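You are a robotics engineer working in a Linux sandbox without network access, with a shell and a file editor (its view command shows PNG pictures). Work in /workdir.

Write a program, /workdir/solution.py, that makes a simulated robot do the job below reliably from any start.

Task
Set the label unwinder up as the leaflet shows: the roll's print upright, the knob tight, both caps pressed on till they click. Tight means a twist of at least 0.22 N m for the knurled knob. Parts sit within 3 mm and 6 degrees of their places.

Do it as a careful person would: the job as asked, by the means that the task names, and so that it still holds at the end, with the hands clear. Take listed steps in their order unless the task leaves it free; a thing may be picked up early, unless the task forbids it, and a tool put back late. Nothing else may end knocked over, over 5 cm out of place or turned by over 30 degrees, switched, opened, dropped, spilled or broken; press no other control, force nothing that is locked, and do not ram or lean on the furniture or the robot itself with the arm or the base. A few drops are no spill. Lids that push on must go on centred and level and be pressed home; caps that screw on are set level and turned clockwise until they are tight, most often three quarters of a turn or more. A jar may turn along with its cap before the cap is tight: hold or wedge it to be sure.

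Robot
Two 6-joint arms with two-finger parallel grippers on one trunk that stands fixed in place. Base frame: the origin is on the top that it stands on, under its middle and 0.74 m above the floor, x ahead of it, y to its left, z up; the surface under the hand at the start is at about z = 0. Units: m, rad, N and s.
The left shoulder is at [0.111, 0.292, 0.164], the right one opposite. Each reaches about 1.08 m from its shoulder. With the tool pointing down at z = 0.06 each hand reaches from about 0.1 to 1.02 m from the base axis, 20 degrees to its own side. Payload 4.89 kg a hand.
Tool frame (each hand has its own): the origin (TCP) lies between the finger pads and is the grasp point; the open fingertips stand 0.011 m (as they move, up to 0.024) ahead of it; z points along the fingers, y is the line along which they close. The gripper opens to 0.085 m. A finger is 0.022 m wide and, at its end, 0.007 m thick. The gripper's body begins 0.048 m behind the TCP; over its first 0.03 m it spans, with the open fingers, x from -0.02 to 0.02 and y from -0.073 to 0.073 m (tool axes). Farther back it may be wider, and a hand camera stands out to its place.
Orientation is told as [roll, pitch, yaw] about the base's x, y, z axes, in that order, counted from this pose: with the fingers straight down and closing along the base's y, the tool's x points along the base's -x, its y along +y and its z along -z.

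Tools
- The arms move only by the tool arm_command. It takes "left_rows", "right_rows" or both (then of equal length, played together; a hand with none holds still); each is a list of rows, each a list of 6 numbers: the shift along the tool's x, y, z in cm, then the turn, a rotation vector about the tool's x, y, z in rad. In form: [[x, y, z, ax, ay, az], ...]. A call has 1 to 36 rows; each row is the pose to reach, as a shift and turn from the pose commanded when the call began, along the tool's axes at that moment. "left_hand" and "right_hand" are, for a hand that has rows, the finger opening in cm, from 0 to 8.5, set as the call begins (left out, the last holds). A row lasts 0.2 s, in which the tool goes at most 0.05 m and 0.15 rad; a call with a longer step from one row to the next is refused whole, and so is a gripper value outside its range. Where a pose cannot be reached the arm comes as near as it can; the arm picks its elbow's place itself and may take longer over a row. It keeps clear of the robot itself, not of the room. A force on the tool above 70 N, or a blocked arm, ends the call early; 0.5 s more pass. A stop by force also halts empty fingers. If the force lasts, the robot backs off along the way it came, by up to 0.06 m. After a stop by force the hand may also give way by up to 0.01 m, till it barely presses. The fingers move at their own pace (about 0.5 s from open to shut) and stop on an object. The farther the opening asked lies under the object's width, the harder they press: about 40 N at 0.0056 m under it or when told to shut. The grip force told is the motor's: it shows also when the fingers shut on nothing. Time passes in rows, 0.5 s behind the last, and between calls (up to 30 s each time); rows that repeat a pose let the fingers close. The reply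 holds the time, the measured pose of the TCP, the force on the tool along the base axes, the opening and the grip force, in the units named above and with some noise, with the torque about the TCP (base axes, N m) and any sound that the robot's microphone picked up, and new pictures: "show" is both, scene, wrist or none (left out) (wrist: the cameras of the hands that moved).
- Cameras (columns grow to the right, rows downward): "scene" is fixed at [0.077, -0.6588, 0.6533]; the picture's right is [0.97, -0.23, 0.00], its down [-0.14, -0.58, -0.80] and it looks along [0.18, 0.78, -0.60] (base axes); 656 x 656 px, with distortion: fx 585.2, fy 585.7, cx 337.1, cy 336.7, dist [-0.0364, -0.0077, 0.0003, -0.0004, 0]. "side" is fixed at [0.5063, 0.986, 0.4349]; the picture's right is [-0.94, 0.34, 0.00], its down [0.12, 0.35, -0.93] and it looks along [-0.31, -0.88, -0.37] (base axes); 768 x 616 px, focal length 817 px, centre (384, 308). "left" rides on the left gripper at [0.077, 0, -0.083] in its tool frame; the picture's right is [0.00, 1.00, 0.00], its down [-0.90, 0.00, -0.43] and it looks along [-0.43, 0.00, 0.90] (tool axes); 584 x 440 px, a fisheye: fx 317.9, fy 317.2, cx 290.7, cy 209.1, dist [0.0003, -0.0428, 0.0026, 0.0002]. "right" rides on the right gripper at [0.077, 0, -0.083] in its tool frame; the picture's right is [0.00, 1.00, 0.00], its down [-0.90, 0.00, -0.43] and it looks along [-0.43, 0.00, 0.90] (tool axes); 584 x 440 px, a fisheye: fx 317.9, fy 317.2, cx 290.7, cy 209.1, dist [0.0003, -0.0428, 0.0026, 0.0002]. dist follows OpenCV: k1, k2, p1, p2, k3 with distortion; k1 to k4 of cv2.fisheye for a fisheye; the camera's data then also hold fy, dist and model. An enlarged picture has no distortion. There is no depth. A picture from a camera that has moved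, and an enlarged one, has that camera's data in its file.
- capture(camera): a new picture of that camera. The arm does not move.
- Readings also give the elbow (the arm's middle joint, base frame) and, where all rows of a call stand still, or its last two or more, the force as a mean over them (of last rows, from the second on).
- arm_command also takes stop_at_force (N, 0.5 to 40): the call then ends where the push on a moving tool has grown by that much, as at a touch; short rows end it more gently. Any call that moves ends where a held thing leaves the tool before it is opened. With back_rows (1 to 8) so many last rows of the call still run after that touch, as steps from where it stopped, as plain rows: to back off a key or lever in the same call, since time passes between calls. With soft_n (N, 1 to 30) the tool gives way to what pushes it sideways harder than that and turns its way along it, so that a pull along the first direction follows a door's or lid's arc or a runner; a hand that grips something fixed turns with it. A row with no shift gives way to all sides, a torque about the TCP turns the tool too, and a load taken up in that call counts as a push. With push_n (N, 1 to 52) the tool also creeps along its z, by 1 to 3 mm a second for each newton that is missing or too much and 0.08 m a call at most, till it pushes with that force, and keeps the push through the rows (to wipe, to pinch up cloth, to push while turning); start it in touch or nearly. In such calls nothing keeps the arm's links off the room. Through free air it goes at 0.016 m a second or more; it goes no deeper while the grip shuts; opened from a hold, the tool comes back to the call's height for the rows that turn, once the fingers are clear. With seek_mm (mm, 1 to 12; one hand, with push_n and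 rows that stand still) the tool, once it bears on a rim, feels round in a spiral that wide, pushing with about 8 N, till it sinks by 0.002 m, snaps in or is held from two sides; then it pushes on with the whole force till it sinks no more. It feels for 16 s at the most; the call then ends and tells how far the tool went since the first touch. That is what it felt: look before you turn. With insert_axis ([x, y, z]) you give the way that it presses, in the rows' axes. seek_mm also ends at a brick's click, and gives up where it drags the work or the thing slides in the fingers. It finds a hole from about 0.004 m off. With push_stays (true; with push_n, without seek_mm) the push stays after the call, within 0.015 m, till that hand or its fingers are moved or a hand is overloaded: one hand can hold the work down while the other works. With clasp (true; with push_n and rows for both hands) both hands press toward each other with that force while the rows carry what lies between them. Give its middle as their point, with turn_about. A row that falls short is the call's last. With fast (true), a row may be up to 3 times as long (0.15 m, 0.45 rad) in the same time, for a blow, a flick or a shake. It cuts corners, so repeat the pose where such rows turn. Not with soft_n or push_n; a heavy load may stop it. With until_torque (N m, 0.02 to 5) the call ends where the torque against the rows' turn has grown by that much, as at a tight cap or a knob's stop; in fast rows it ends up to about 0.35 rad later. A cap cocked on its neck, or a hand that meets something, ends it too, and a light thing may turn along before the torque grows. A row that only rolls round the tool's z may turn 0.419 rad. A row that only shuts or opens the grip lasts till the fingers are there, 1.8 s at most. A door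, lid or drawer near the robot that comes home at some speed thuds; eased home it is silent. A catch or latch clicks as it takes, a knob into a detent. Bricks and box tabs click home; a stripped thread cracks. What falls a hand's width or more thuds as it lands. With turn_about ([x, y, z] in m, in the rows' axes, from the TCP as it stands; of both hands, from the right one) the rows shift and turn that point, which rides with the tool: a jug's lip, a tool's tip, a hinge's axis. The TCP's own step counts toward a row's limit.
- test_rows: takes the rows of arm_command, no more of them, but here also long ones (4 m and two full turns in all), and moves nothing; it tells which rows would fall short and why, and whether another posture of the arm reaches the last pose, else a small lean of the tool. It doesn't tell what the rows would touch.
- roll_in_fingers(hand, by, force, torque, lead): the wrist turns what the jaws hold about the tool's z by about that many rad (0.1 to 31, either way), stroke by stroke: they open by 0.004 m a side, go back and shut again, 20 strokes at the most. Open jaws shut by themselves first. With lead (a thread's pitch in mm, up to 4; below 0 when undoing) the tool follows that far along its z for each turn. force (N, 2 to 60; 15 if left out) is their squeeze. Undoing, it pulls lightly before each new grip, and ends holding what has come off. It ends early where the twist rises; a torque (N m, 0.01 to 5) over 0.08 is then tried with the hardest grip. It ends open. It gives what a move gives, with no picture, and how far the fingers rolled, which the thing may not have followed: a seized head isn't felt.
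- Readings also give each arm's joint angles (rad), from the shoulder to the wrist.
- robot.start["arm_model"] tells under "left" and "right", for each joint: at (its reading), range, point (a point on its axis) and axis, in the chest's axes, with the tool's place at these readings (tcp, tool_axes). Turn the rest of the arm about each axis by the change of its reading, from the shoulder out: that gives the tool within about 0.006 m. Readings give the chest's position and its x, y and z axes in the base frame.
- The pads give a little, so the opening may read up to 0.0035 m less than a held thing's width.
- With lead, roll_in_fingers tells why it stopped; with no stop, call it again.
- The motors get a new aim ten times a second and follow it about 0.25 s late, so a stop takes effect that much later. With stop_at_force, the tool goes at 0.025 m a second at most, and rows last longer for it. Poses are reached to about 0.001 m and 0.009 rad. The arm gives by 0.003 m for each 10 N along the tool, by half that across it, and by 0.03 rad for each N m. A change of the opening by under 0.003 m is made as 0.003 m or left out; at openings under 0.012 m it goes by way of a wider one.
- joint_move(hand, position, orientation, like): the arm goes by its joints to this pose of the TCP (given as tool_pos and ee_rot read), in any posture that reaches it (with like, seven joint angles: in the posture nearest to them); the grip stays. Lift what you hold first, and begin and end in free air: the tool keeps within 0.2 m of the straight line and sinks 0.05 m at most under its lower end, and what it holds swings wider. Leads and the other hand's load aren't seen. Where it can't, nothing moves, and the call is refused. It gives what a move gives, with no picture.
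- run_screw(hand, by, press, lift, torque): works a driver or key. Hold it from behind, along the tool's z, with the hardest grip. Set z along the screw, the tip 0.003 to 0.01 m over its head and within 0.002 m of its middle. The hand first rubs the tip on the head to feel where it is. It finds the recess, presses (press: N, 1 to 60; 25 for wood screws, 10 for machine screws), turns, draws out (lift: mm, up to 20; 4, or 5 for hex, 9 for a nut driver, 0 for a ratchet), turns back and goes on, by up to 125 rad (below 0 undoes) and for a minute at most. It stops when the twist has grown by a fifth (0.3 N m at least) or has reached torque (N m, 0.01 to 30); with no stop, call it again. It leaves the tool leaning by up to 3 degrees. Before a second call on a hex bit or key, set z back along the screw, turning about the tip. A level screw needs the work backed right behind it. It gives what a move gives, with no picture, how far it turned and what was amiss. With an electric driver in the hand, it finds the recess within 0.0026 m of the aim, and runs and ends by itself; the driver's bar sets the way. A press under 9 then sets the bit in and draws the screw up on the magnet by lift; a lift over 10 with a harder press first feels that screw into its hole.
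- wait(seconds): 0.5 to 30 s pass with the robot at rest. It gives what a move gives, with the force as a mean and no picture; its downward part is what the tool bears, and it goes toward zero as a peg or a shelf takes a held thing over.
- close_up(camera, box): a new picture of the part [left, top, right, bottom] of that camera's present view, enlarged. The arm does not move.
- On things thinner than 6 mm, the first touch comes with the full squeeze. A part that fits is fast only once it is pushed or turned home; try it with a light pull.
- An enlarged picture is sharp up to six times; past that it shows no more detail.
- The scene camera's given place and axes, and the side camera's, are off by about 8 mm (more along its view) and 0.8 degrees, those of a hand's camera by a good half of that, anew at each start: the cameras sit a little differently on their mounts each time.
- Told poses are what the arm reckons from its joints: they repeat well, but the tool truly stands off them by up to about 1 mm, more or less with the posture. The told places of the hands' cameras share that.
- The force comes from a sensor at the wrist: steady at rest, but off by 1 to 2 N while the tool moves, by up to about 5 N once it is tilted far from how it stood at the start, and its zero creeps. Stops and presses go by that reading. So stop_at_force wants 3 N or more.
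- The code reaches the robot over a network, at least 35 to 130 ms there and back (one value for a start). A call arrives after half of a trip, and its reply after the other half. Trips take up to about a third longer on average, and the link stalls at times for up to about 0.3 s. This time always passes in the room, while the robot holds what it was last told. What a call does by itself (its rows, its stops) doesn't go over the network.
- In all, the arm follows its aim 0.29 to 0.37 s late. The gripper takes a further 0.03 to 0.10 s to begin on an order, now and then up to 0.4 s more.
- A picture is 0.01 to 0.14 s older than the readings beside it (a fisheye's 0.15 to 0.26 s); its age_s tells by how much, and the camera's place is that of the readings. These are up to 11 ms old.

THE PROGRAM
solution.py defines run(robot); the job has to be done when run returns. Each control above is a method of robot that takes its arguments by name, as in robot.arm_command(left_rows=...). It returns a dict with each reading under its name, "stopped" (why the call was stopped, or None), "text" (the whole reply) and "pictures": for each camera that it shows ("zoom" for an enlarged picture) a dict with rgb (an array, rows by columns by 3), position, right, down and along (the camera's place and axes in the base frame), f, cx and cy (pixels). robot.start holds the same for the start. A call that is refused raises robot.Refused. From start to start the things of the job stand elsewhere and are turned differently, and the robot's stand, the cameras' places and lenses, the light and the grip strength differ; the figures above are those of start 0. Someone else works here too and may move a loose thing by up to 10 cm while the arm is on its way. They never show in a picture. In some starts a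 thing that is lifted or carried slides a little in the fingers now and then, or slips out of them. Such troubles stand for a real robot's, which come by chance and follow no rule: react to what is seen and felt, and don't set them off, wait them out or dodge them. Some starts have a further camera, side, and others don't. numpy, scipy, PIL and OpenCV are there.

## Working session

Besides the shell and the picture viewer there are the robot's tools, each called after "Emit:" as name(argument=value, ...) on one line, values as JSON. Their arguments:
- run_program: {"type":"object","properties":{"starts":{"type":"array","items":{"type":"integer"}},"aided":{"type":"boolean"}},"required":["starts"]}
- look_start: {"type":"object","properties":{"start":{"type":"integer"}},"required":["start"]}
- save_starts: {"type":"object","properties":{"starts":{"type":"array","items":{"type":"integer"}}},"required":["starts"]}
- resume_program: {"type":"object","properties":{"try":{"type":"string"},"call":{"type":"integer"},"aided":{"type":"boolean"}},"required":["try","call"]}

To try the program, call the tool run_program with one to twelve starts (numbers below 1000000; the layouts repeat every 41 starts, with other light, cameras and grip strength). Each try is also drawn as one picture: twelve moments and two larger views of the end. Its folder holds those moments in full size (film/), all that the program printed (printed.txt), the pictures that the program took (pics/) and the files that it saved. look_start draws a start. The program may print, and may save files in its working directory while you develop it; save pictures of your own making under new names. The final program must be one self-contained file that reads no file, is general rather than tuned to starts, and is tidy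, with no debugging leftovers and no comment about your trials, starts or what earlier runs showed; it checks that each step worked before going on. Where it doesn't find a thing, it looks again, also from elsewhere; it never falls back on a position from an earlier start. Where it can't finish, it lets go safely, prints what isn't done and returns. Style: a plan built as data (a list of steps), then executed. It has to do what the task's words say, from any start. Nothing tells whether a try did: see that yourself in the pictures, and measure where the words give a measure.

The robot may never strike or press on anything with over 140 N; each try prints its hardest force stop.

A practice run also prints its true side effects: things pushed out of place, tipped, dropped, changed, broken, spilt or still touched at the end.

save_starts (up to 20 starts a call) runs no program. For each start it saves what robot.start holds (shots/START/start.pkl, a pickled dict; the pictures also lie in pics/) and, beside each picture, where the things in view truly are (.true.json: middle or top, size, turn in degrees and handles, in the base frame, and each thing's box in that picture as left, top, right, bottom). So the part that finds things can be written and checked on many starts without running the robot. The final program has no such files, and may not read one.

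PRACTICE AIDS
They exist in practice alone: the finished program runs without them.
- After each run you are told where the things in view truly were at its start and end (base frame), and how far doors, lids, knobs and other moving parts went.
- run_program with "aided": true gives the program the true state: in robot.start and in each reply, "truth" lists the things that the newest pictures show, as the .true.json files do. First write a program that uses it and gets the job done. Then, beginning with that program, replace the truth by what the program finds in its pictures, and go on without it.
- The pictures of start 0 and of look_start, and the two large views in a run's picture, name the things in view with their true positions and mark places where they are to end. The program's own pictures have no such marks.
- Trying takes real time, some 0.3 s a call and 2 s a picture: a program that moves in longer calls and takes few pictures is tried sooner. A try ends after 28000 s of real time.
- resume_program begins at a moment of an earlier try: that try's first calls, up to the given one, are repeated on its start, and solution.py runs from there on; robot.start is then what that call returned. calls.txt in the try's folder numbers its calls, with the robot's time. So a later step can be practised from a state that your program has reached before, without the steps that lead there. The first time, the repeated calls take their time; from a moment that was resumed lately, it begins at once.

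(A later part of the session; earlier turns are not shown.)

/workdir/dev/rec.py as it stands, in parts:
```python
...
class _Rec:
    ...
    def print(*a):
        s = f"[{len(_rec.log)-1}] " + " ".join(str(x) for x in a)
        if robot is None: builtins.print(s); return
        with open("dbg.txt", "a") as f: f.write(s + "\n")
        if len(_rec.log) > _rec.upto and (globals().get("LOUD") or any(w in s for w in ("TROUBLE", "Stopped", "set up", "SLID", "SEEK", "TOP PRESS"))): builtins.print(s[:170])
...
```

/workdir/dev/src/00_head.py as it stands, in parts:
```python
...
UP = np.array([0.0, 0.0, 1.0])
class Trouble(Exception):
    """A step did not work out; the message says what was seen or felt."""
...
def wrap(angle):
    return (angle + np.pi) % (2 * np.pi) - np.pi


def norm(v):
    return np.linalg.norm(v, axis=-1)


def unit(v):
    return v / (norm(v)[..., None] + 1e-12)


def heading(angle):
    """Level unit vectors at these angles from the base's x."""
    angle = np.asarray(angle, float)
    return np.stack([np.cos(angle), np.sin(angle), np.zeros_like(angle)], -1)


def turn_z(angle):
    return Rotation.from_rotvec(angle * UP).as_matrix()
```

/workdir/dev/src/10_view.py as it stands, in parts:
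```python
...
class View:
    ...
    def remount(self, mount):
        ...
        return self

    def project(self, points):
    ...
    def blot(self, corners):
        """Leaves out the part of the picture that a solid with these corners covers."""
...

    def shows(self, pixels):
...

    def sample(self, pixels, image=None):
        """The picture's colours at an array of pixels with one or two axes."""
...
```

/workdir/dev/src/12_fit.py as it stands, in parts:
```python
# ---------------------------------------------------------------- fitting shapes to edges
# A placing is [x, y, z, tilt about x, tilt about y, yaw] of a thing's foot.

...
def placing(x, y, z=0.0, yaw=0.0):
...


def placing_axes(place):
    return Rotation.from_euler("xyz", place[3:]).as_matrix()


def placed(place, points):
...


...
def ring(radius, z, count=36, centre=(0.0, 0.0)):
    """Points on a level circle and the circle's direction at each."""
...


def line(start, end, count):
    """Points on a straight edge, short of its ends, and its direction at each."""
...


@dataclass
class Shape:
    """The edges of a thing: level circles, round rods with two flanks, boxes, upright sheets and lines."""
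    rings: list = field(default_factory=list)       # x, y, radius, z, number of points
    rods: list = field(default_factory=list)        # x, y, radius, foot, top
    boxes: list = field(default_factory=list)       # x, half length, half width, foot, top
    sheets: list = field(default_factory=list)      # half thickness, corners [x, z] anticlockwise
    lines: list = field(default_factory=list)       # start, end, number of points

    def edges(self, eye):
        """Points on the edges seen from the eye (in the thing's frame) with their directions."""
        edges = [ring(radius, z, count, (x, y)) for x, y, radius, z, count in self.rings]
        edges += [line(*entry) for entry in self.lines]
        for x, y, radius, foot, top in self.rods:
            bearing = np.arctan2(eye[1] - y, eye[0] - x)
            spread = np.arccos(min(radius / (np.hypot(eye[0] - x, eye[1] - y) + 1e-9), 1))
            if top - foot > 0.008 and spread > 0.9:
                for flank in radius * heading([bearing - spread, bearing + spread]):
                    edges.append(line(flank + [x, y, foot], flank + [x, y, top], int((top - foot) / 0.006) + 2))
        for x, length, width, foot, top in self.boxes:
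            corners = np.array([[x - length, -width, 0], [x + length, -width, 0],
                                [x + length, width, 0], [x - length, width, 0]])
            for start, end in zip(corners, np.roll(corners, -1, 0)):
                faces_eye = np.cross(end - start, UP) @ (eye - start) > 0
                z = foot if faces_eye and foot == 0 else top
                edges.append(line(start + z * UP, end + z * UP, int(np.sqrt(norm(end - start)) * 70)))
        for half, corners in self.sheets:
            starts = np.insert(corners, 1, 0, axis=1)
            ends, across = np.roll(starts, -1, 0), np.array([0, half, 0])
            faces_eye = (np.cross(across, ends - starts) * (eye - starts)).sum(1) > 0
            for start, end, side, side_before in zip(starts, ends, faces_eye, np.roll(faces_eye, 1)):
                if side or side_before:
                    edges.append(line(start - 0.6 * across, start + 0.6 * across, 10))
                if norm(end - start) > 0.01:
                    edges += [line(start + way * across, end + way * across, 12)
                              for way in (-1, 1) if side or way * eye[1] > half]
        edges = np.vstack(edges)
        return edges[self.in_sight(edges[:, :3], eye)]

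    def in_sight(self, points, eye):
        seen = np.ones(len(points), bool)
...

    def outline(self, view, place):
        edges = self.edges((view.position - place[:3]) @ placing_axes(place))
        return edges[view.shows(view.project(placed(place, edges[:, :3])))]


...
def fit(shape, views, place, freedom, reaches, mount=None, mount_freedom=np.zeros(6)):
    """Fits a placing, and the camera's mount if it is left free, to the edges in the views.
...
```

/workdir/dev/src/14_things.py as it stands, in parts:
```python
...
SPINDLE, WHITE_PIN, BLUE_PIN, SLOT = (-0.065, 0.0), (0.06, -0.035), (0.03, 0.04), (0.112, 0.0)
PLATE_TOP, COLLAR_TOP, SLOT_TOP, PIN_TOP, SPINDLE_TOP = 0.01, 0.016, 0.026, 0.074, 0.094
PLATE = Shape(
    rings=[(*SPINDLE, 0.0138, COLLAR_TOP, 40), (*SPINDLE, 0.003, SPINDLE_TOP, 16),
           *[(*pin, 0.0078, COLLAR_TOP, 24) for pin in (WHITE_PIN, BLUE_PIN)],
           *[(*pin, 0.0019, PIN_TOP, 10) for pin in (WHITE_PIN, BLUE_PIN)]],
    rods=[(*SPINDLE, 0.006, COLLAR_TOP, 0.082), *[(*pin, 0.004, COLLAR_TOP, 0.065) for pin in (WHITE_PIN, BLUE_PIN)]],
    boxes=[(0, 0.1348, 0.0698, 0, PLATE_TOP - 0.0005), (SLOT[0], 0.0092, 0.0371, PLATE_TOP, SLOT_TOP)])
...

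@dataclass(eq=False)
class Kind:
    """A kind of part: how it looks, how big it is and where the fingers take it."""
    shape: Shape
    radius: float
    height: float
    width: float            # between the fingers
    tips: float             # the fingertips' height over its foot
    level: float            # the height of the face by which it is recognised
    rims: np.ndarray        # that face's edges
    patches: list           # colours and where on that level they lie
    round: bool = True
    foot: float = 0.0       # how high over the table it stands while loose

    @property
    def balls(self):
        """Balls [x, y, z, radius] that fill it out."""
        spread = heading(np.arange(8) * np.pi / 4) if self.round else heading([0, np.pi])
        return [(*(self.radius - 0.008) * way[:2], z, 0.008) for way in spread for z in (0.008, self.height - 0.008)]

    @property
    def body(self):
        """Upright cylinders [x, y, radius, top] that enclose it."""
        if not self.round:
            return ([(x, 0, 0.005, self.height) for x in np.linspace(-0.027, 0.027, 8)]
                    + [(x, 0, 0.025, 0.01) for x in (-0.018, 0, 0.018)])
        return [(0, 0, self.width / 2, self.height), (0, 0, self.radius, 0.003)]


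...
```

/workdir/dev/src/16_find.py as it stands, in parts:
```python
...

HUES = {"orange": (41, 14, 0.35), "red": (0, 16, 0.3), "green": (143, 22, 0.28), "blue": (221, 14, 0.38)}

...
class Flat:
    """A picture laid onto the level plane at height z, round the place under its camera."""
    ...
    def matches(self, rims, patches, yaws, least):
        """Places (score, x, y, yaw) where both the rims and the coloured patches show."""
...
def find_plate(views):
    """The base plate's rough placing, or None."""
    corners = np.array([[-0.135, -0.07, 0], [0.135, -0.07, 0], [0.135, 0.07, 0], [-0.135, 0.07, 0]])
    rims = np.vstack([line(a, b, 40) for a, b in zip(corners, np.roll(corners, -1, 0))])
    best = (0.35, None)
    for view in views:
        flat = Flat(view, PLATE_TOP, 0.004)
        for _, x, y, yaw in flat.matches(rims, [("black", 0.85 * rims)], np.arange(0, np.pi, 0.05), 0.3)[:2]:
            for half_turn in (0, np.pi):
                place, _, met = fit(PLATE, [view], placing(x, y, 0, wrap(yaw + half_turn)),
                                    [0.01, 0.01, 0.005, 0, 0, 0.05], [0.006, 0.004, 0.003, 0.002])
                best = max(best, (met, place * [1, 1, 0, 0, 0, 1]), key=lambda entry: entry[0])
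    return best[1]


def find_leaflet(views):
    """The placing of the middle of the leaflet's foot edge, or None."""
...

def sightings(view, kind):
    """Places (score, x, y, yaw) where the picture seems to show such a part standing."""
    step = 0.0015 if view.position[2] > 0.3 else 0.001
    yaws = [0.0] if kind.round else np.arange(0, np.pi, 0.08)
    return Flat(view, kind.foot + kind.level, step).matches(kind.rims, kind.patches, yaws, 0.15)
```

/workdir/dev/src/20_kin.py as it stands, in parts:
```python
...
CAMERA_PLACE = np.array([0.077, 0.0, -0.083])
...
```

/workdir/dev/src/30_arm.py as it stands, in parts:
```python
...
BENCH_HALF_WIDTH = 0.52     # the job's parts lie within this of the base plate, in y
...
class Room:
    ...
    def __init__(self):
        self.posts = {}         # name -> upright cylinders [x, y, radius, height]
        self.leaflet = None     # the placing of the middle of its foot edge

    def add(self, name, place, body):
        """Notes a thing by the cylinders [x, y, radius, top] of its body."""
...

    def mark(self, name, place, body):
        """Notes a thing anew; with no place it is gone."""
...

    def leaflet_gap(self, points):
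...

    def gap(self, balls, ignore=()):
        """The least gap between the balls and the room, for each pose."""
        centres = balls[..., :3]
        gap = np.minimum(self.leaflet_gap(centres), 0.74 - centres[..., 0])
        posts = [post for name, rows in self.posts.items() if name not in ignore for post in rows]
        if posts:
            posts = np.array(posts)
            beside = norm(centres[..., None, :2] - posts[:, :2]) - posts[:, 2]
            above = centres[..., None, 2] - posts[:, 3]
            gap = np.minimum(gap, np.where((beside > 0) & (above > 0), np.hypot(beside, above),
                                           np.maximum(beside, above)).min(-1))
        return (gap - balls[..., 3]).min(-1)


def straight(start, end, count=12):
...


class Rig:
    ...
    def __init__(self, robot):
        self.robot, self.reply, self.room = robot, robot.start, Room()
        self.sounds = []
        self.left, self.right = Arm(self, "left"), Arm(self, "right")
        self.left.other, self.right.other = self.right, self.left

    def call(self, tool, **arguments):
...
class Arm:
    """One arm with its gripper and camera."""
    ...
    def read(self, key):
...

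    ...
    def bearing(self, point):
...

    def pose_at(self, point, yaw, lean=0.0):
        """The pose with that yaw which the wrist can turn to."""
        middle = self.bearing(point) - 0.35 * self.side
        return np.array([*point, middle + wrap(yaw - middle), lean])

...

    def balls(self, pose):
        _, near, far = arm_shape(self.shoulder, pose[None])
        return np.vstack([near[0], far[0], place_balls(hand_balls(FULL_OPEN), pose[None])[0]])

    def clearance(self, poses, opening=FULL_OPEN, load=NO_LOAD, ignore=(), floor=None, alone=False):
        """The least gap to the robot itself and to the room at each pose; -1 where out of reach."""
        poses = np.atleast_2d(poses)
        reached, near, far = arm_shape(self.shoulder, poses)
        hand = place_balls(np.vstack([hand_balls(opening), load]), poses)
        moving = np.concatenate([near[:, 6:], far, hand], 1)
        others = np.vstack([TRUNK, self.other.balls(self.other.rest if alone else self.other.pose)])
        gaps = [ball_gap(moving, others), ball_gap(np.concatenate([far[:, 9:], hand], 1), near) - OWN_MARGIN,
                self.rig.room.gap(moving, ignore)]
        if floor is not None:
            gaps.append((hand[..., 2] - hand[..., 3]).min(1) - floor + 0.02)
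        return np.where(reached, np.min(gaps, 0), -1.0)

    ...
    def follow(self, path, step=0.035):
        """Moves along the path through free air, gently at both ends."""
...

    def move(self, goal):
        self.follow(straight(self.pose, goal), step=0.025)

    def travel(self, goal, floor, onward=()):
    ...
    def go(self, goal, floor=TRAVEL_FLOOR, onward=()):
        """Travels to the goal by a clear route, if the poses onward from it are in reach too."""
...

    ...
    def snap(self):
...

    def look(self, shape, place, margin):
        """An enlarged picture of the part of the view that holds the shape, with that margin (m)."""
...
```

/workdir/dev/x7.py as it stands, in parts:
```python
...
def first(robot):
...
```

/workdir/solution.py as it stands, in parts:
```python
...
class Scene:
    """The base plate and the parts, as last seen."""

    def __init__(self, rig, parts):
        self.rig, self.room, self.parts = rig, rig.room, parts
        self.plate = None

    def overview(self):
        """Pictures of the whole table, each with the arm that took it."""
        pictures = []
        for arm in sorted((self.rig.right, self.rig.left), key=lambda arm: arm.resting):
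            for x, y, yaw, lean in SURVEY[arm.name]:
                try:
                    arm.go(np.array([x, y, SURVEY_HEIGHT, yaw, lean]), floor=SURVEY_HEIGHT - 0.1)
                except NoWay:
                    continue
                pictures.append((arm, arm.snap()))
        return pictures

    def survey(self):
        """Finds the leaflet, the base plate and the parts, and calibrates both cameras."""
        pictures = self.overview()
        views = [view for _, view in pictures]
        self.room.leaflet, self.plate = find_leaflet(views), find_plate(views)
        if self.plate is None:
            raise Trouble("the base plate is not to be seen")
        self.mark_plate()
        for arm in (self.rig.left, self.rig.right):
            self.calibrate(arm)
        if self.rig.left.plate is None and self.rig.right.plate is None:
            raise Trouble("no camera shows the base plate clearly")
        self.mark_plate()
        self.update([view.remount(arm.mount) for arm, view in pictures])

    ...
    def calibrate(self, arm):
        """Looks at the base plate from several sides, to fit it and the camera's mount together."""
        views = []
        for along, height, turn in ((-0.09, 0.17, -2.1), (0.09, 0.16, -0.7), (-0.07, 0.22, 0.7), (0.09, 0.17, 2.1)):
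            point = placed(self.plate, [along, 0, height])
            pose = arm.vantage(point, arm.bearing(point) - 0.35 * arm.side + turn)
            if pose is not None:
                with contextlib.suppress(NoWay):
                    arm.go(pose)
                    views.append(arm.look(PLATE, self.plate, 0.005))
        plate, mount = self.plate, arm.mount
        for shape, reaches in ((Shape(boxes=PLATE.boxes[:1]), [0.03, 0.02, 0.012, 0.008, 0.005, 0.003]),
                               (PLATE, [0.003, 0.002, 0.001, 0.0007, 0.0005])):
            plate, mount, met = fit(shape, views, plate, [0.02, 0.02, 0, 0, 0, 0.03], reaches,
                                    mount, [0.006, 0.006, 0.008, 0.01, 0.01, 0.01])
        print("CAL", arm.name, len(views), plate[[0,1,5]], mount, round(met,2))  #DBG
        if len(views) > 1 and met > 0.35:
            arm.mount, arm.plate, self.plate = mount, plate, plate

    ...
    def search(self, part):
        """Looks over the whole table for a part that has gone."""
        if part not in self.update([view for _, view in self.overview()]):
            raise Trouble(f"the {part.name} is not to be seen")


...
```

View /workdir/dev/o.png

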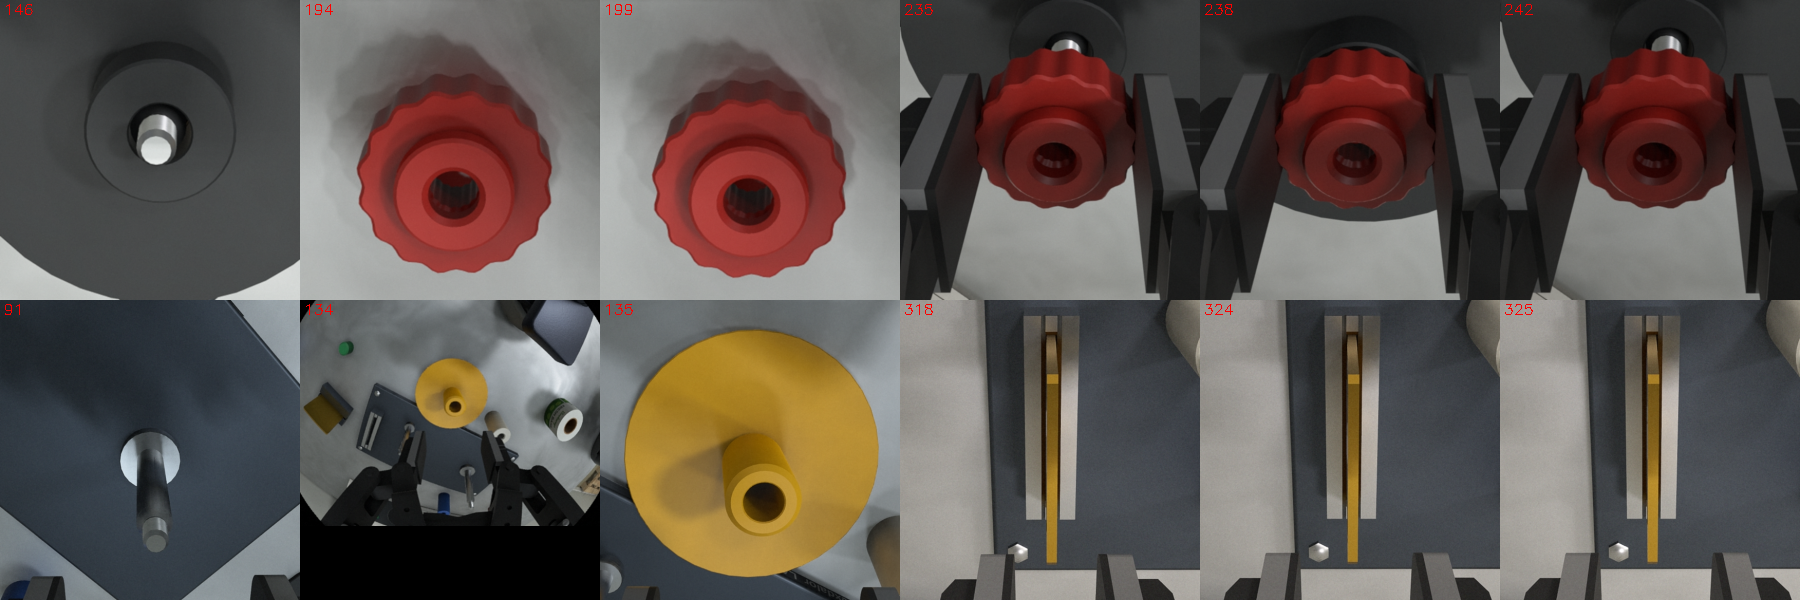

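```bash
cd /workdir/dev; cp -r src src_v17; python3 - <<'E'
p='src/12_fit.py'; s=open(p).read()
s=s.replace("# A placing is [x, y, z, tilt about x, tilt about y, yaw] of a thing's foot.","# A placing is [x, y, z, slant, tilt, yaw] of a thing's foot: it is turned by the yaw, then slanted\n# about its own x and then tilted about its own y.")
s=s.replace('Rotation.from_euler("xyz", place[3:]).as_matrix()','Rotation.from_euler("ZXY", place[[5, 3, 4]]).as_matrix()')
s=s.replace("sheets: list = field(default_factory=list)      # half thickness, corners [x, z] anticlockwise","sheets: list = field(default_factory=list)      # half thickness, corners [x, z] anticlockwise, yaw")
a=s.index("        for half, corners in self.sheets:"); b=s.index("    def outline(")
s=s[:a]+'''        for half, corners, yaw in self.sheets:
            starts = np.insert(corners, 1, 0, axis=1) @ turn_z(yaw).T
            ends, across = np.roll(starts, -1, 0), half * heading(yaw + np.pi / 2)
            faces_eye = (np.cross(across, ends - starts) * (eye - starts)).sum(1) > 0
            edge_on = abs(unit(eye) @ across) < 0.3 * half
            for start, end, side, side_before in zip(starts, ends, faces_eye, np.roll(faces_eye, 1)):
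                if edge_on and (side or side_before):
                    edges.append(line(start - 0.6 * across, start + 0.6 * across, 10))
                if norm(end - start) > 0.01:
                    edges += [line(start + way * across, end + way * across, 12)
                              for way in (-1, 1) if side or way * eye @ across > half ** 2]
        edges = np.vstack(edges)
        return edges[self.in_sight(edges[:, :3], eye)]

    def in_sight(self, points, eye):
        """Which points no rod hides from the eye."""
        seen, run = np.ones(len(points), bool), eye - points
        for x, y, radius, foot, top in self.rods:
            start = points[:, :2] - [x, y]
            enters, leaves = np.sort(([[foot], [top]] - points[:, 2]) / (run[:, 2] + 1e-12), axis=0)
            nearest = -(start * run[:, :2]).sum(1) / ((run[:, :2] ** 2).sum(1) + 1e-12)
            share = np.clip(nearest, np.maximum(enters, 0), leaves)
            seen &= (leaves < 1e-4) | (norm(start + share[:, None] * run[:, :2]) > radius - 0.0001)
        return seen

'''+s[b:]
open(p,'w').write(s)

p='src/14_things.py'; s=open(p).read()
a=s.index("@dataclass(eq=False)\nclass Kind")
s=s[:a]+'''@dataclass
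class Pattern:
    """How a thing looks from above: its rims and coloured patches, all at one height."""
    level: float
    rims: np.ndarray
    patches: list           # colours and the points where they lie
    turns: float = 0.0      # the range of yaws in which it looks different


@dataclass(eq=False)
class Kind:
    """A kind of part: how it looks, how big it is and where the fingers take it. They close along its y."""
    shape: Shape
    span: tuple             # half its size along x and y
    height: float
    width: float            # between the fingers
    tips: float             # the fingertips' height over its foot
    standing: Pattern
    lying: Pattern = None
    rests: tuple = (0.0,)   # the tilts at which it stays put on the table
    reversible: bool = False
    foot: float = 0.0       # how high over the table it stands while loose
    fallen: "Kind" = None   # the same part as it is taken when it has fallen over

    @property
    def radius(self):
        return max(self.span)

    @property
    def round(self):
        return self.span[0] == self.span[1]

    @property
    def balls(self):
        """Balls [x, y, z, radius] that fill it out."""
        spread = heading(np.arange(8) * np.pi / 4)[:, :2] * np.maximum(np.array(self.span) - 0.008, 0)
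        return [(x, y, z, 0.008) for x, y in spread for z in (0.008, self.height - 0.008)]

    @property
    def body(self):
        """Upright cylinders [x, y, radius, top] that enclose it."""
        if self.round:
            return [(0, 0, self.width / 2, self.height), (0, 0, self.radius, 0.003)]
        return [(*share * np.array(self.span), 0.005, self.height) for share in np.linspace(-0.9, 0.9, 8)]

    def middle(self, place):
        return placed(place, self.height / 2 * UP)

    def lowest(self, place):
        rises = placing_axes(place)[2] * [*self.span, self.height / 2]
        return self.middle(place)[2] - norm(rises[:2]) - abs(rises[2])

    def resting(self, point, tilt, yaw):
        """Its placing with that tilt and yaw, lowest at the point's height and with its middle over it."""
        place = np.array([0, 0, 0, 0, tilt, yaw])
        return np.r_[point - [*self.middle(place)[:2], self.lowest(place)], place[3:]]

    def turned(self, place, turn):
        """The placing turned about the part's middle, by a rotation in its own axes."""
        axes = placing_axes(place) @ turn
        yaw, slant, tilt = Rotation.from_matrix(axes).as_euler("ZXY")
        return np.r_[self.middle(place) - self.height / 2 * axes[:, 2], slant, tilt, yaw]

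    def retold(self, place):
        """The placings that look the same as this one and in which level jaws can take the part."""
        rises = placing_axes(place)[2]
        if self.round:
            turns = [turn_z(np.arctan2(rises[1], rises[0]) + yaw) for yaw in YAWS]
        else:
            normal = np.eye(3)[np.argmin(self.span)]
            turns = [Rotation.from_rotvec(quarter * np.pi / 2 * normal).as_matrix() @ turn_z(yaw)
                     for quarter in range(4) for yaw in (0, np.pi)]
        if self.reversible:
            turns += [turn @ UPSIDE_DOWN for turn in turns]
        places = [self.turned(place, turn) for turn in turns if abs(rises @ turn[:, 1]) < 0.2]
        least = min((abs(place[4]) for place in places), default=0)
        return [place for place in places if abs(place[4]) < least + 0.5]


def rings_at(*radii):
    return np.vstack([ring(radius, 0, 32) for radius in radii])


def rectangle(length, width, middle=0.0):
    corners = np.array([[-1, -1, 0], [1, -1, 0], [1, 1, 0], [-1, 1, 0]]) * [length / 2, width / 2, 0] + [middle, 0, 0]
    return np.vstack([line(start, end, int(norm(end - start) / 0.002) + 1)
                      for start, end in zip(corners, np.roll(corners, -1, 0))])


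def on_its_side(length, width, colour):
    return Pattern(width / 2, rectangle(length, width), [(colour, rectangle(0.6 * length, 0.6 * width))], np.pi)


def turned_part(rings, rods):
    return Shape([(0, 0, radius, z, 40) for radius, z in rings], [(0, 0, *entry) for entry in rods])


def both_ends(rings, height):
    return rings + [(radius, height - z) for radius, z in rings]


def roller(colour):
    shape = turned_part(both_ends([(0.013, 0.0007), (0.0058, 0), (0.00455, 0.0012)], 0.05), [(0.013, 0.002, 0.048)])
    top = Pattern(0.049, rings_at(0.013, 0.0048), [(colour, rings_at(0.009)), ("hole", rings_at(0.0015))])
    return Kind(shape, (0.013, 0.013), 0.05, 0.026, 0.02, top, on_its_side(0.05, 0.026, colour), ANY_WAY[:2], True)


YAWS = np.arange(24) * np.pi / 12
UPSIDE_DOWN = np.diag([-1, 1, -1])
ANY_WAY = (0.0, np.pi / 2, np.pi)

HUB = Kind(turned_part([(0.05, 0.0027), (0.0105, 0.05), (0.0066, 0.0496)], [(0.0125, 0.003, 0.048)]),
           (0.05, 0.05), 0.05, 0.025, 0.022, Pattern(0.003, rings_at(0.05), [("orange", rings_at(0.03, 0.043))]))
COVER = Kind(turned_part([(0.05, 0.0027), (0.0157, 0.0175), (0.0066, 0.0175)], [(0.016, 0.003, 0.017)]),
             (0.05, 0.05), 0.018, 0.032, 0.0055, Pattern(0.003, rings_at(0.05), [("black", rings_at(0.03, 0.043))]))
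ROLL = Kind(turned_part(both_ends([(0.029, 0), (0.015, 0), (0.013, 0.0004)], 0.046), [(0.029, 0.001, 0.045)]),
            (0.029, 0.029), 0.046, 0.058, 0.02,
            Pattern(0.046, rings_at(0.029, 0.0145), [("white", rings_at(0.019, 0.025)), ("hole", rings_at(0.005, 0.01))]),
            Pattern(0.029, rectangle(0.046, 0.058), [("leaf", rectangle(0.004, 0.04, -0.018))], 2 * np.pi), ANY_WAY)
KNOB = Kind(turned_part([(0.0164, 0.017), (0.0164, 0.0053), (0.0095, 0),
                         *both_ends([(0.0052, 0), (0.0042, 0.001)], 0.017)],
                        [(0.016, 0.0058, 0.015), (0.0095, 0.0015, 0.0058)]),
            (0.0165, 0.0165), 0.017, 0.033, 0.003, Pattern(0.017, rings_at(0.0165), [("red", rings_at(0.009, 0.013))]),
            on_its_side(0.012, 0.033, "red"), ANY_WAY)
CAP = Kind(turned_part([(0.008, 0.016), (0.01, 0.014), (0.01, 0.0002), (0.005, 0)], [(0.01, 0.001, 0.0135)]),
           (0.01, 0.01), 0.016, 0.02, 0.003, Pattern(0.014, rings_at(0.01), [("green", rings_at(0.003, 0.007))]),
           on_its_side(0.016, 0.02, "green"), ANY_WAY)
WHITE_ROLLER, BLUE_ROLLER = roller("white"), roller("blue")

# The peel plate is taken by its faces from its stand, and by its edges when it lies flat.
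PEEL_CORNERS = [(-0.028, 0), (0.028, 0), (0.03, 0.002), (0.03, 0.058), (0.028, 0.06), (-0.028, 0.06),
                (-0.03, 0.058), (-0.03, 0.002)]
PEEL_LOOKS = (Pattern(0.06, np.vstack([line([-0.03, y, 0], [0.03, y, 0], 24) for y in (-0.0017, 0.0017)]),
                      [("orange", line([-0.028, 0, 0], [0.028, 0, 0], 24))], np.pi),
              Pattern(0.003, rectangle(0.06, 0.06), [("orange", rectangle(0.035, 0.035))], np.pi / 2))
FLAT_PEEL_PLATE = Kind(Shape(sheets=[(0.0015, PEEL_CORNERS, np.pi / 2)]), (0.0015, 0.03), 0.06, 0.06, 0.03,
                       *PEEL_LOOKS, rests=(np.pi / 2,))
PEEL_PLATE = Kind(Shape(sheets=[(0.0015, PEEL_CORNERS, 0)]), (0.03, 0.0015), 0.06, 0.003, 0.032,
                  *PEEL_LOOKS, rests=(), foot=0.006, fallen=FLAT_PEEL_PLATE)
STAND = [(x, 0, 0.025, 0.01) for x in (-0.018, 0, 0.018)]


'''
open(p,'w').write(s)

p='src/16_find.py'; s=open(p).read()
s=s.replace('''"blue": (221, 14, 0.38)}''','''"blue": (221, 14, 0.38),
        "leaf": (100, 30, 0.3)}''')
a=s.index("def sightings(")
s=s[:a]+'''def sightings(view, pattern, foot=0.0):
    """Places (score, x, y, yaw) where the picture seems to show the pattern."""
    step = 0.0015 if view.position[2] > 0.3 else 0.001
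    yaws = np.arange(0, pattern.turns + 0.01, 0.08)
    return Flat(view, foot + pattern.level, step).matches(pattern.rims, pattern.patches, yaws, 0.15)


def likeliest(entries, least):
    """Of sightings in several pictures, those that stand for different places, the likeliest first."""
    groups = []
    for entry in sorted(entries, reverse=True):
        group = next((group for group in groups if norm(np.subtract(group[0], entry)[1:3]) < 0.018), None)
        if group:
            group.append(entry)
        elif entry[0] > least:
            groups.append([entry])
    return [group[0] for group in sorted(groups, key=lambda group: -sum(entry[0] for entry in group[:3]))]


def print_reversed(views, place):
    """Whether the roll's green band shows at its upper end in that placing; it belongs at its foot."""
    lead = 0.0
    for view, (z, sign) in itertools.product(views, ((0.005, -1), (ROLL.height - 0.005, 1))):
        points = ring(ROLL.radius, z)[:, :3]
        eye = (view.position - place[:3]) @ placing_axes(place)
        pixels = view.project(placed(place, points))
        red, green, blue = view.sample(pixels).T
        lead += sign * np.sum((green > 1.2 * np.maximum(red, blue)) & view.shows(pixels) & ROLL.shape.in_sight(points, eye))
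    return lead > 0


def fit_fallen(kind, views, point):
    """Fits a part that may lie any way near that point of its support: its placing and the share of edges met."""
    tilts = kind.rests if kind.rests else (0.0,)
    starts = [kind.resting(point + kind.foot * UP, tilt + lean, yaw)
              for tilt in tilts for lean in (0, 0.35 if tilt == 0 else -0.35) for yaw in YAWS
              if not (kind.round and tilt + lean in (0, np.pi) and yaw)]
    freedom = [0.01, 0.01, 0.006, 0.2, 0.2, 0.2]
    fits = sorted((fit(kind.shape, views, start, freedom, [0.007, 0.005, 0.003, 0.002]) for start in starts),
                  key=lambda entry: -entry[2])
    fits = [fit(kind.shape, views, place, freedom, [0.003, 0.002, 0.001, 0.0007, 0.0005]) for place, _, _ in fits[:12]]
    place, _, met = max(fits, key=lambda entry: entry[2])
    if kind is ROLL and print_reversed(views, place):
        place = kind.turned(place, UPSIDE_DOWN)
    return place, met


'''
s=s.replace('''    corners = np.array([[-0.135, -0.07, 0], [0.135, -0.07, 0], [0.135, 0.07, 0], [-0.135, 0.07, 0]])
    rims = np.vstack([line(a, b, 40) for a, b in zip(corners, np.roll(corners, -1, 0))])
''','''    rims = rectangle(*2 * PLATE_SPAN)
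''')
open(p,'w').write(s)
p='src/14_things.py'; s=open(p).read()
s=s.replace("PLATE_TOP, COLLAR_TOP,","PLATE_SPAN = np.array([0.135, 0.07])\nPLATE_TOP, COLLAR_TOP,",1)
open(p,'w').write(s)

p='src/30_arm.py'; s=open(p).read()
s=s.replace('''        self.leaflet = None     # the placing of the middle of its foot edge
''','''        self.leaflet = None     # the placing of the middle of its foot edge
        self.plate = None       # the base plate's placing
''')
s=s.replace('''    def gap(self, balls, ignore=()):''','''    def plate_gap(self, points):
        if self.plate is None:
            return np.ones(points.shape[:-1])
        local = (points - self.plate[:3]) @ placing_axes(self.plate)
        beyond = np.concatenate([np.abs(local[..., :2]) - PLATE_SPAN, local[..., 2:] - PLATE_TOP], -1)
        return norm(np.maximum(beyond, 0)) + np.minimum(beyond.max(-1), 0)

    def gap(self, balls, ignore=()):''')
s=s.replace("gap = np.minimum(self.leaflet_gap(centres), 0.74 - centres[..., 0])","gap = np.min([self.leaflet_gap(centres), self.plate_gap(centres), 0.74 - centres[..., 0]], 0)")
s=s.replace('''                self.rig.room.gap(moving, ignore)]
''','''                self.rig.room.gap(moving, ignore),
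                np.where(moving[..., 3] > 0.015, moving[..., 2] - moving[..., 3], 1).min(1)]     # all but fingertips
''')
s=s.replace('''    def move(self, goal):
        self.follow(straight(self.pose, goal), step=0.025)
''','''    def move(self, *stops):
        self.follow(np.array([self.pose, *stops]), step=0.025)
''')
open(p,'w').write(s)
E
cat > src/40_scene.py <<'E'
# ---------------------------------------------------------------- knowing where things are

SURVEY_HEIGHT = 0.39
SURVEY = {"right": [(0.33, -0.2, 0, 0), (0.4, -0.18, 0, 0.42), (0.4, 0.05, 0, 0.42), (0.33, 0.05, 0, 0),
                    (0.33, 0.28, 0, 0), (0.25, 0.22, 1.3, 0.1)],
          "left": [(0.33, 0.2, 0, 0), (0.36, 0.47, 0, 0), (0.42, 0.45, 0, 0.42), (0.4, 0.7, 0, 0.42),
                   (0.33, 0.72, 0, 0)]}       # x, y, yaw and lean of poses that between them show the table


@dataclass(eq=False)
class Part:
    name: str
    kind: Kind
    place: np.ndarray = None    # where it is loose on the bench; None while it is held, fitted or lost
    loose: bool = True
    disturbed: bool = False     # it may no longer stand as it was laid out


class Scene:
    """The base plate and the parts, as last seen."""

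    def __init__(self, rig, parts):
        self.rig, self.room, self.parts = rig, rig.room, parts

    @property
    def plate(self):
        return self.room.plate

    @property
    def arms(self):
        """The arms whose cameras are calibrated, the one at work first."""
        return sorted((arm for arm in self.rig.arms if arm.plate is not None), key=lambda arm: arm.resting)

    def overview(self):
        """Pictures of the whole table, each with the arm that took it."""
        pictures = []
        for arm in sorted(self.rig.arms, key=lambda arm: arm.resting):
            for x, y, yaw, lean in SURVEY[arm.name]:
                with contextlib.suppress(NoWay):
                    arm.go(np.array([x, y, SURVEY_HEIGHT, yaw, lean]), floor=SURVEY_HEIGHT - 0.1)
                    pictures.append((arm, arm.snap()))
        return pictures

    def survey(self):
        """Finds the leaflet, the base plate and the parts, and calibrates both cameras."""
        pictures = self.overview()
        views = [view for _, view in pictures]
        self.room.leaflet = find_leaflet(views)
        self.mark_plate(find_plate(views))
        for arm in self.rig.arms[::-1]:
            self.calibrate(arm)
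        if not self.arms:
            raise Trouble("no camera shows the base plate clearly")
        self.update([view.remount(arm.mount) for arm, view in pictures])

    def mark_plate(self, plate):
        if plate is None:
            raise Trouble("the base plate is not to be seen")
        self.room.plate = plate
        self.room.mark(SPINDLE, plate, [(*SPINDLE, 0.007, SPINDLE_TOP), (*SPINDLE, 0.014, COLLAR_TOP)])
        self.room.mark(SLOT, plate, [(SLOT[0], y, 0.012, SLOT_TOP) for y in np.linspace(-0.028, 0.028, 5)])
        for pin in (WHITE_PIN, BLUE_PIN):
            self.room.mark(pin, plate, [(*pin, 0.005, PIN_TOP), (*pin, 0.008, COLLAR_TOP)])

    def calibrate(self, arm):
        """Looks at the base plate from several sides, to fit it and the camera's mount together."""
        views = []
        for along, height, turn in ((-0.09, 0.17, -2.1), (0.09, 0.16, -0.7), (-0.07, 0.22, 0.7), (0.09, 0.17, 2.1)):
            point = placed(self.plate, [along, 0, height])
            if arm.visit(point, arm.easy_yaw(point) + turn):
                views.append(arm.look(PLATE, self.plate, 0.005))
        plate, mount = self.plate, arm.mount
        for shape, reaches in ((Shape(boxes=PLATE.boxes[:1]), [0.03, 0.02, 0.012, 0.008, 0.005, 0.003]),
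                               (PLATE, [0.003, 0.002, 0.001, 0.0007, 0.0005])):
            plate, mount, met = fit(shape, views, plate, [0.02, 0.02, 0, 0, 0, 0.03], reaches,
                                    mount, [0.006, 0.006, 0.008, 0.01, 0.01, 0.01])
        print("CAL", arm.name, len(views), plate[[0,1,5]], mount, round(met,2))  #DBG
        if len(views) > 1 and met > 0.35:
            arm.mount, arm.plate = mount, plate
            self.mark_plate(plate)

    def put(self, part, place):
        kind, part.place = part.kind, place
        if place is not None and abs(place[4]) > 0.5:
            middle = kind.middle(place)
            self.room.mark(part.name, placing(*middle[:2]), [(0, 0, max(kind.radius, kind.height / 2), 2 * middle[2])])
        else:
            self.room.mark(part.name, place, kind.body)
            if place is not None and kind.foot:
                self.room.mark("stand", place, STAND)

    def off_bench(self, point):
        """Whether that point of the table is beyond the job's bench, or under the leaflet or the robot."""
        columns = [(arm.shoulder[:2], 0.085) for arm in self.rig.arms] + [((0, 0), 0.045)]
        return (abs(point[1] - self.plate[1]) > BENCH_HALF_WIDTH or self.room.leaflet_gap(np.r_[point, 0.02]) < 0
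                or any(norm(point - middle) < radius for middle, radius in columns))

    def taken(self, point, kind):
        """Whether such a part cannot stand at that point of the table."""
        larger = [part for part in self.parts
                  if part.place is not None and part.kind.radius > kind.radius and part.kind.round]
        return (self.off_bench(point) or self.room.plate_gap(np.r_[point, 0]) < 0
                or any(norm(point - part.place[:2]) < part.kind.radius + 0.005 for part in larger))

    def update(self, views):
        """Moves the standing parts to where the views show them; gives the parts that were seen."""
        seen, standing = [], [part for part in self.parts if part.loose and not part.disturbed]
        for kind in sorted({part.kind: None for part in standing}, key=lambda kind: (not kind.round, -kind.radius)):
            parts = [part for part in standing if part.kind is kind]
            entries = likeliest([entry for view in views for entry in sightings(view, kind.standing, kind.foot)], 0.5)
            places = [placing(x, y, kind.foot, yaw) for _, x, y, yaw in entries if not self.taken(np.r_[x, y], kind)]
            pairs = [(1.0 if part.place is None else norm(place[:2] - part.place[:2]), index, part)
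                     for index, place in enumerate(places[:len(parts)]) for part in parts]
            used = set()
            for _, index, part in sorted(pairs, key=lambda pair: pair[0]):
                if index not in used and part not in seen:
                    used.add(index)
                    seen.append(part)
                    self.put(part, places[index])
        return seen

    def traces(self, views, kind):
        """Points where the views show something like such a part, standing or lying, apart from what is known."""
        entries = []
        for view in views:
            for name, posts in self.room.posts.items():
                for x, y, radius, top in posts if name != "stand" else []:
                    view.blot(np.vstack([ring(radius, z, 12, (x, y))[:, :3] for z in (0, top)]))
            entries += sightings(view, kind.standing, kind.foot) + (sightings(view, kind.lying) if kind.lying else [])
        print("   traces", np.round(likeliest(entries, 0.2)[:5], 3).tolist())  #DBG
        return [np.r_[x, y] for _, x, y, _ in likeliest(entries, 0.2) if not self.off_bench(np.r_[x, y])]

    def look_down(self, point, height):
        """Brings a camera about that high over the point; gives its arm, or None."""
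        for arm, turn in itertools.product(self.arms, (0, 1, -1, 2, -2)):
            yaw = arm.easy_yaw(point) + turn
            if arm.visit(np.r_[point, height] + CAMERA_PLACE[0] * heading(yaw) + CAMERA_PLACE[2] * UP, yaw):
                return arm
        return None

    def study(self, part, point):
        """Looks closely from several sides at what lies at the point; tells whether it is the part, and notes how."""
        arm = self.look_down(point, 0.24)
        near = [trace for trace in self.traces([arm.snap()], part.kind) if norm(trace - point) < 0.04] if arm else []
        if not near:
            return False
        point = np.r_[near[0], PLATE_TOP if self.room.plate_gap(np.r_[near[0], 0]) < 0 else 0]
        views = [arm.look(part.kind.shape, placing(*point), 0.035)]
        for yaw in arm.easy_yaw(point) + np.array([0, 2.1, -2.1, 1.05, -1.05]):
            if len(views) < 4 and arm.visit(point - 0.05 * heading(yaw) + 0.14 * UP, yaw):
                views.append(arm.look(part.kind.shape, placing(*point), 0.035))
        fits = [(*fit_fallen(kind, views, point), kind) for kind in (part.kind, part.kind.fallen) if kind]
        place, met, kind = max(fits, key=lambda entry: entry[1])
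        print("   STUDY", part.name, len(views), kind.middle(place), place[3:], round(met, 2))  #DBG
        if met > 0.45:
            part.kind = kind
            self.put(part, place)
        return met > 0.45

    def locate(self, part, point):
        """Finds a part that has fallen or gone: round the point where it was last, or else anywhere on the bench."""
        part.loose = part.disturbed = True
        self.put(part, None)
        for nearby in (True, False):
            if nearby:
                arm = self.look_down(point, 0.36)
                views = [arm.snap()] if arm else []
            else:
                views = [view for _, view in self.overview()]
            self.update(views)
            if any(self.study(part, trace) for trace in self.traces(views, part.kind)[:3]):
                return
        raise Trouble(f"the {part.name} is not to be seen")


E
python3 - <<'E'
p='/workdir/dev/src/30_arm.py'; s=open(p).read()
s=s.replace('''        self.left, self.right = Arm(self, "left"), Arm(self, "right")
        self.left.other, self.right.other = self.right, self.left
''','''        self.arms = self.right, self.left = Arm(self, "right"), Arm(self, "left")
        self.left.other, self.right.other = self.right, self.left
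''')
a=s.index("    def pose_at("); b=s.index("    def balls(self, pose)")
s=s[:a]+'''    def easy_yaw(self, point):
        """The yaw at that point which has the wrist in the middle of its range."""
        return self.bearing(point) - 0.35 * self.side

    def pose_at(self, point, yaw, lean=0.0):
        """The pose with that yaw which the wrist can turn to."""
        return np.array([*point, self.easy_yaw(point) + wrap(yaw - self.easy_yaw(point)), lean])

'''+s[b:]
s=s.replace('''    @property
    def resting(self):''','''    def visit(self, point, yaw):
        """Goes to a free pose with that yaw, at the point or near it; tells whether there was one."""
        outward = heading(self.bearing(point))
        poses = np.array([self.pose_at(point + shift * outward, yaw)
                          for shift in (0, 0.03, -0.03, 0.06, -0.06, -0.09, -0.12)])
        for pose in poses[self.clearance(poses, alone=True) > 0.012][:2]:
            with contextlib.suppress(NoWay):
                self.go(pose)
                return True
        return False

    @property
    def resting(self):''')
open(p,'w').write(s)
E
```

```text
(no output)
```

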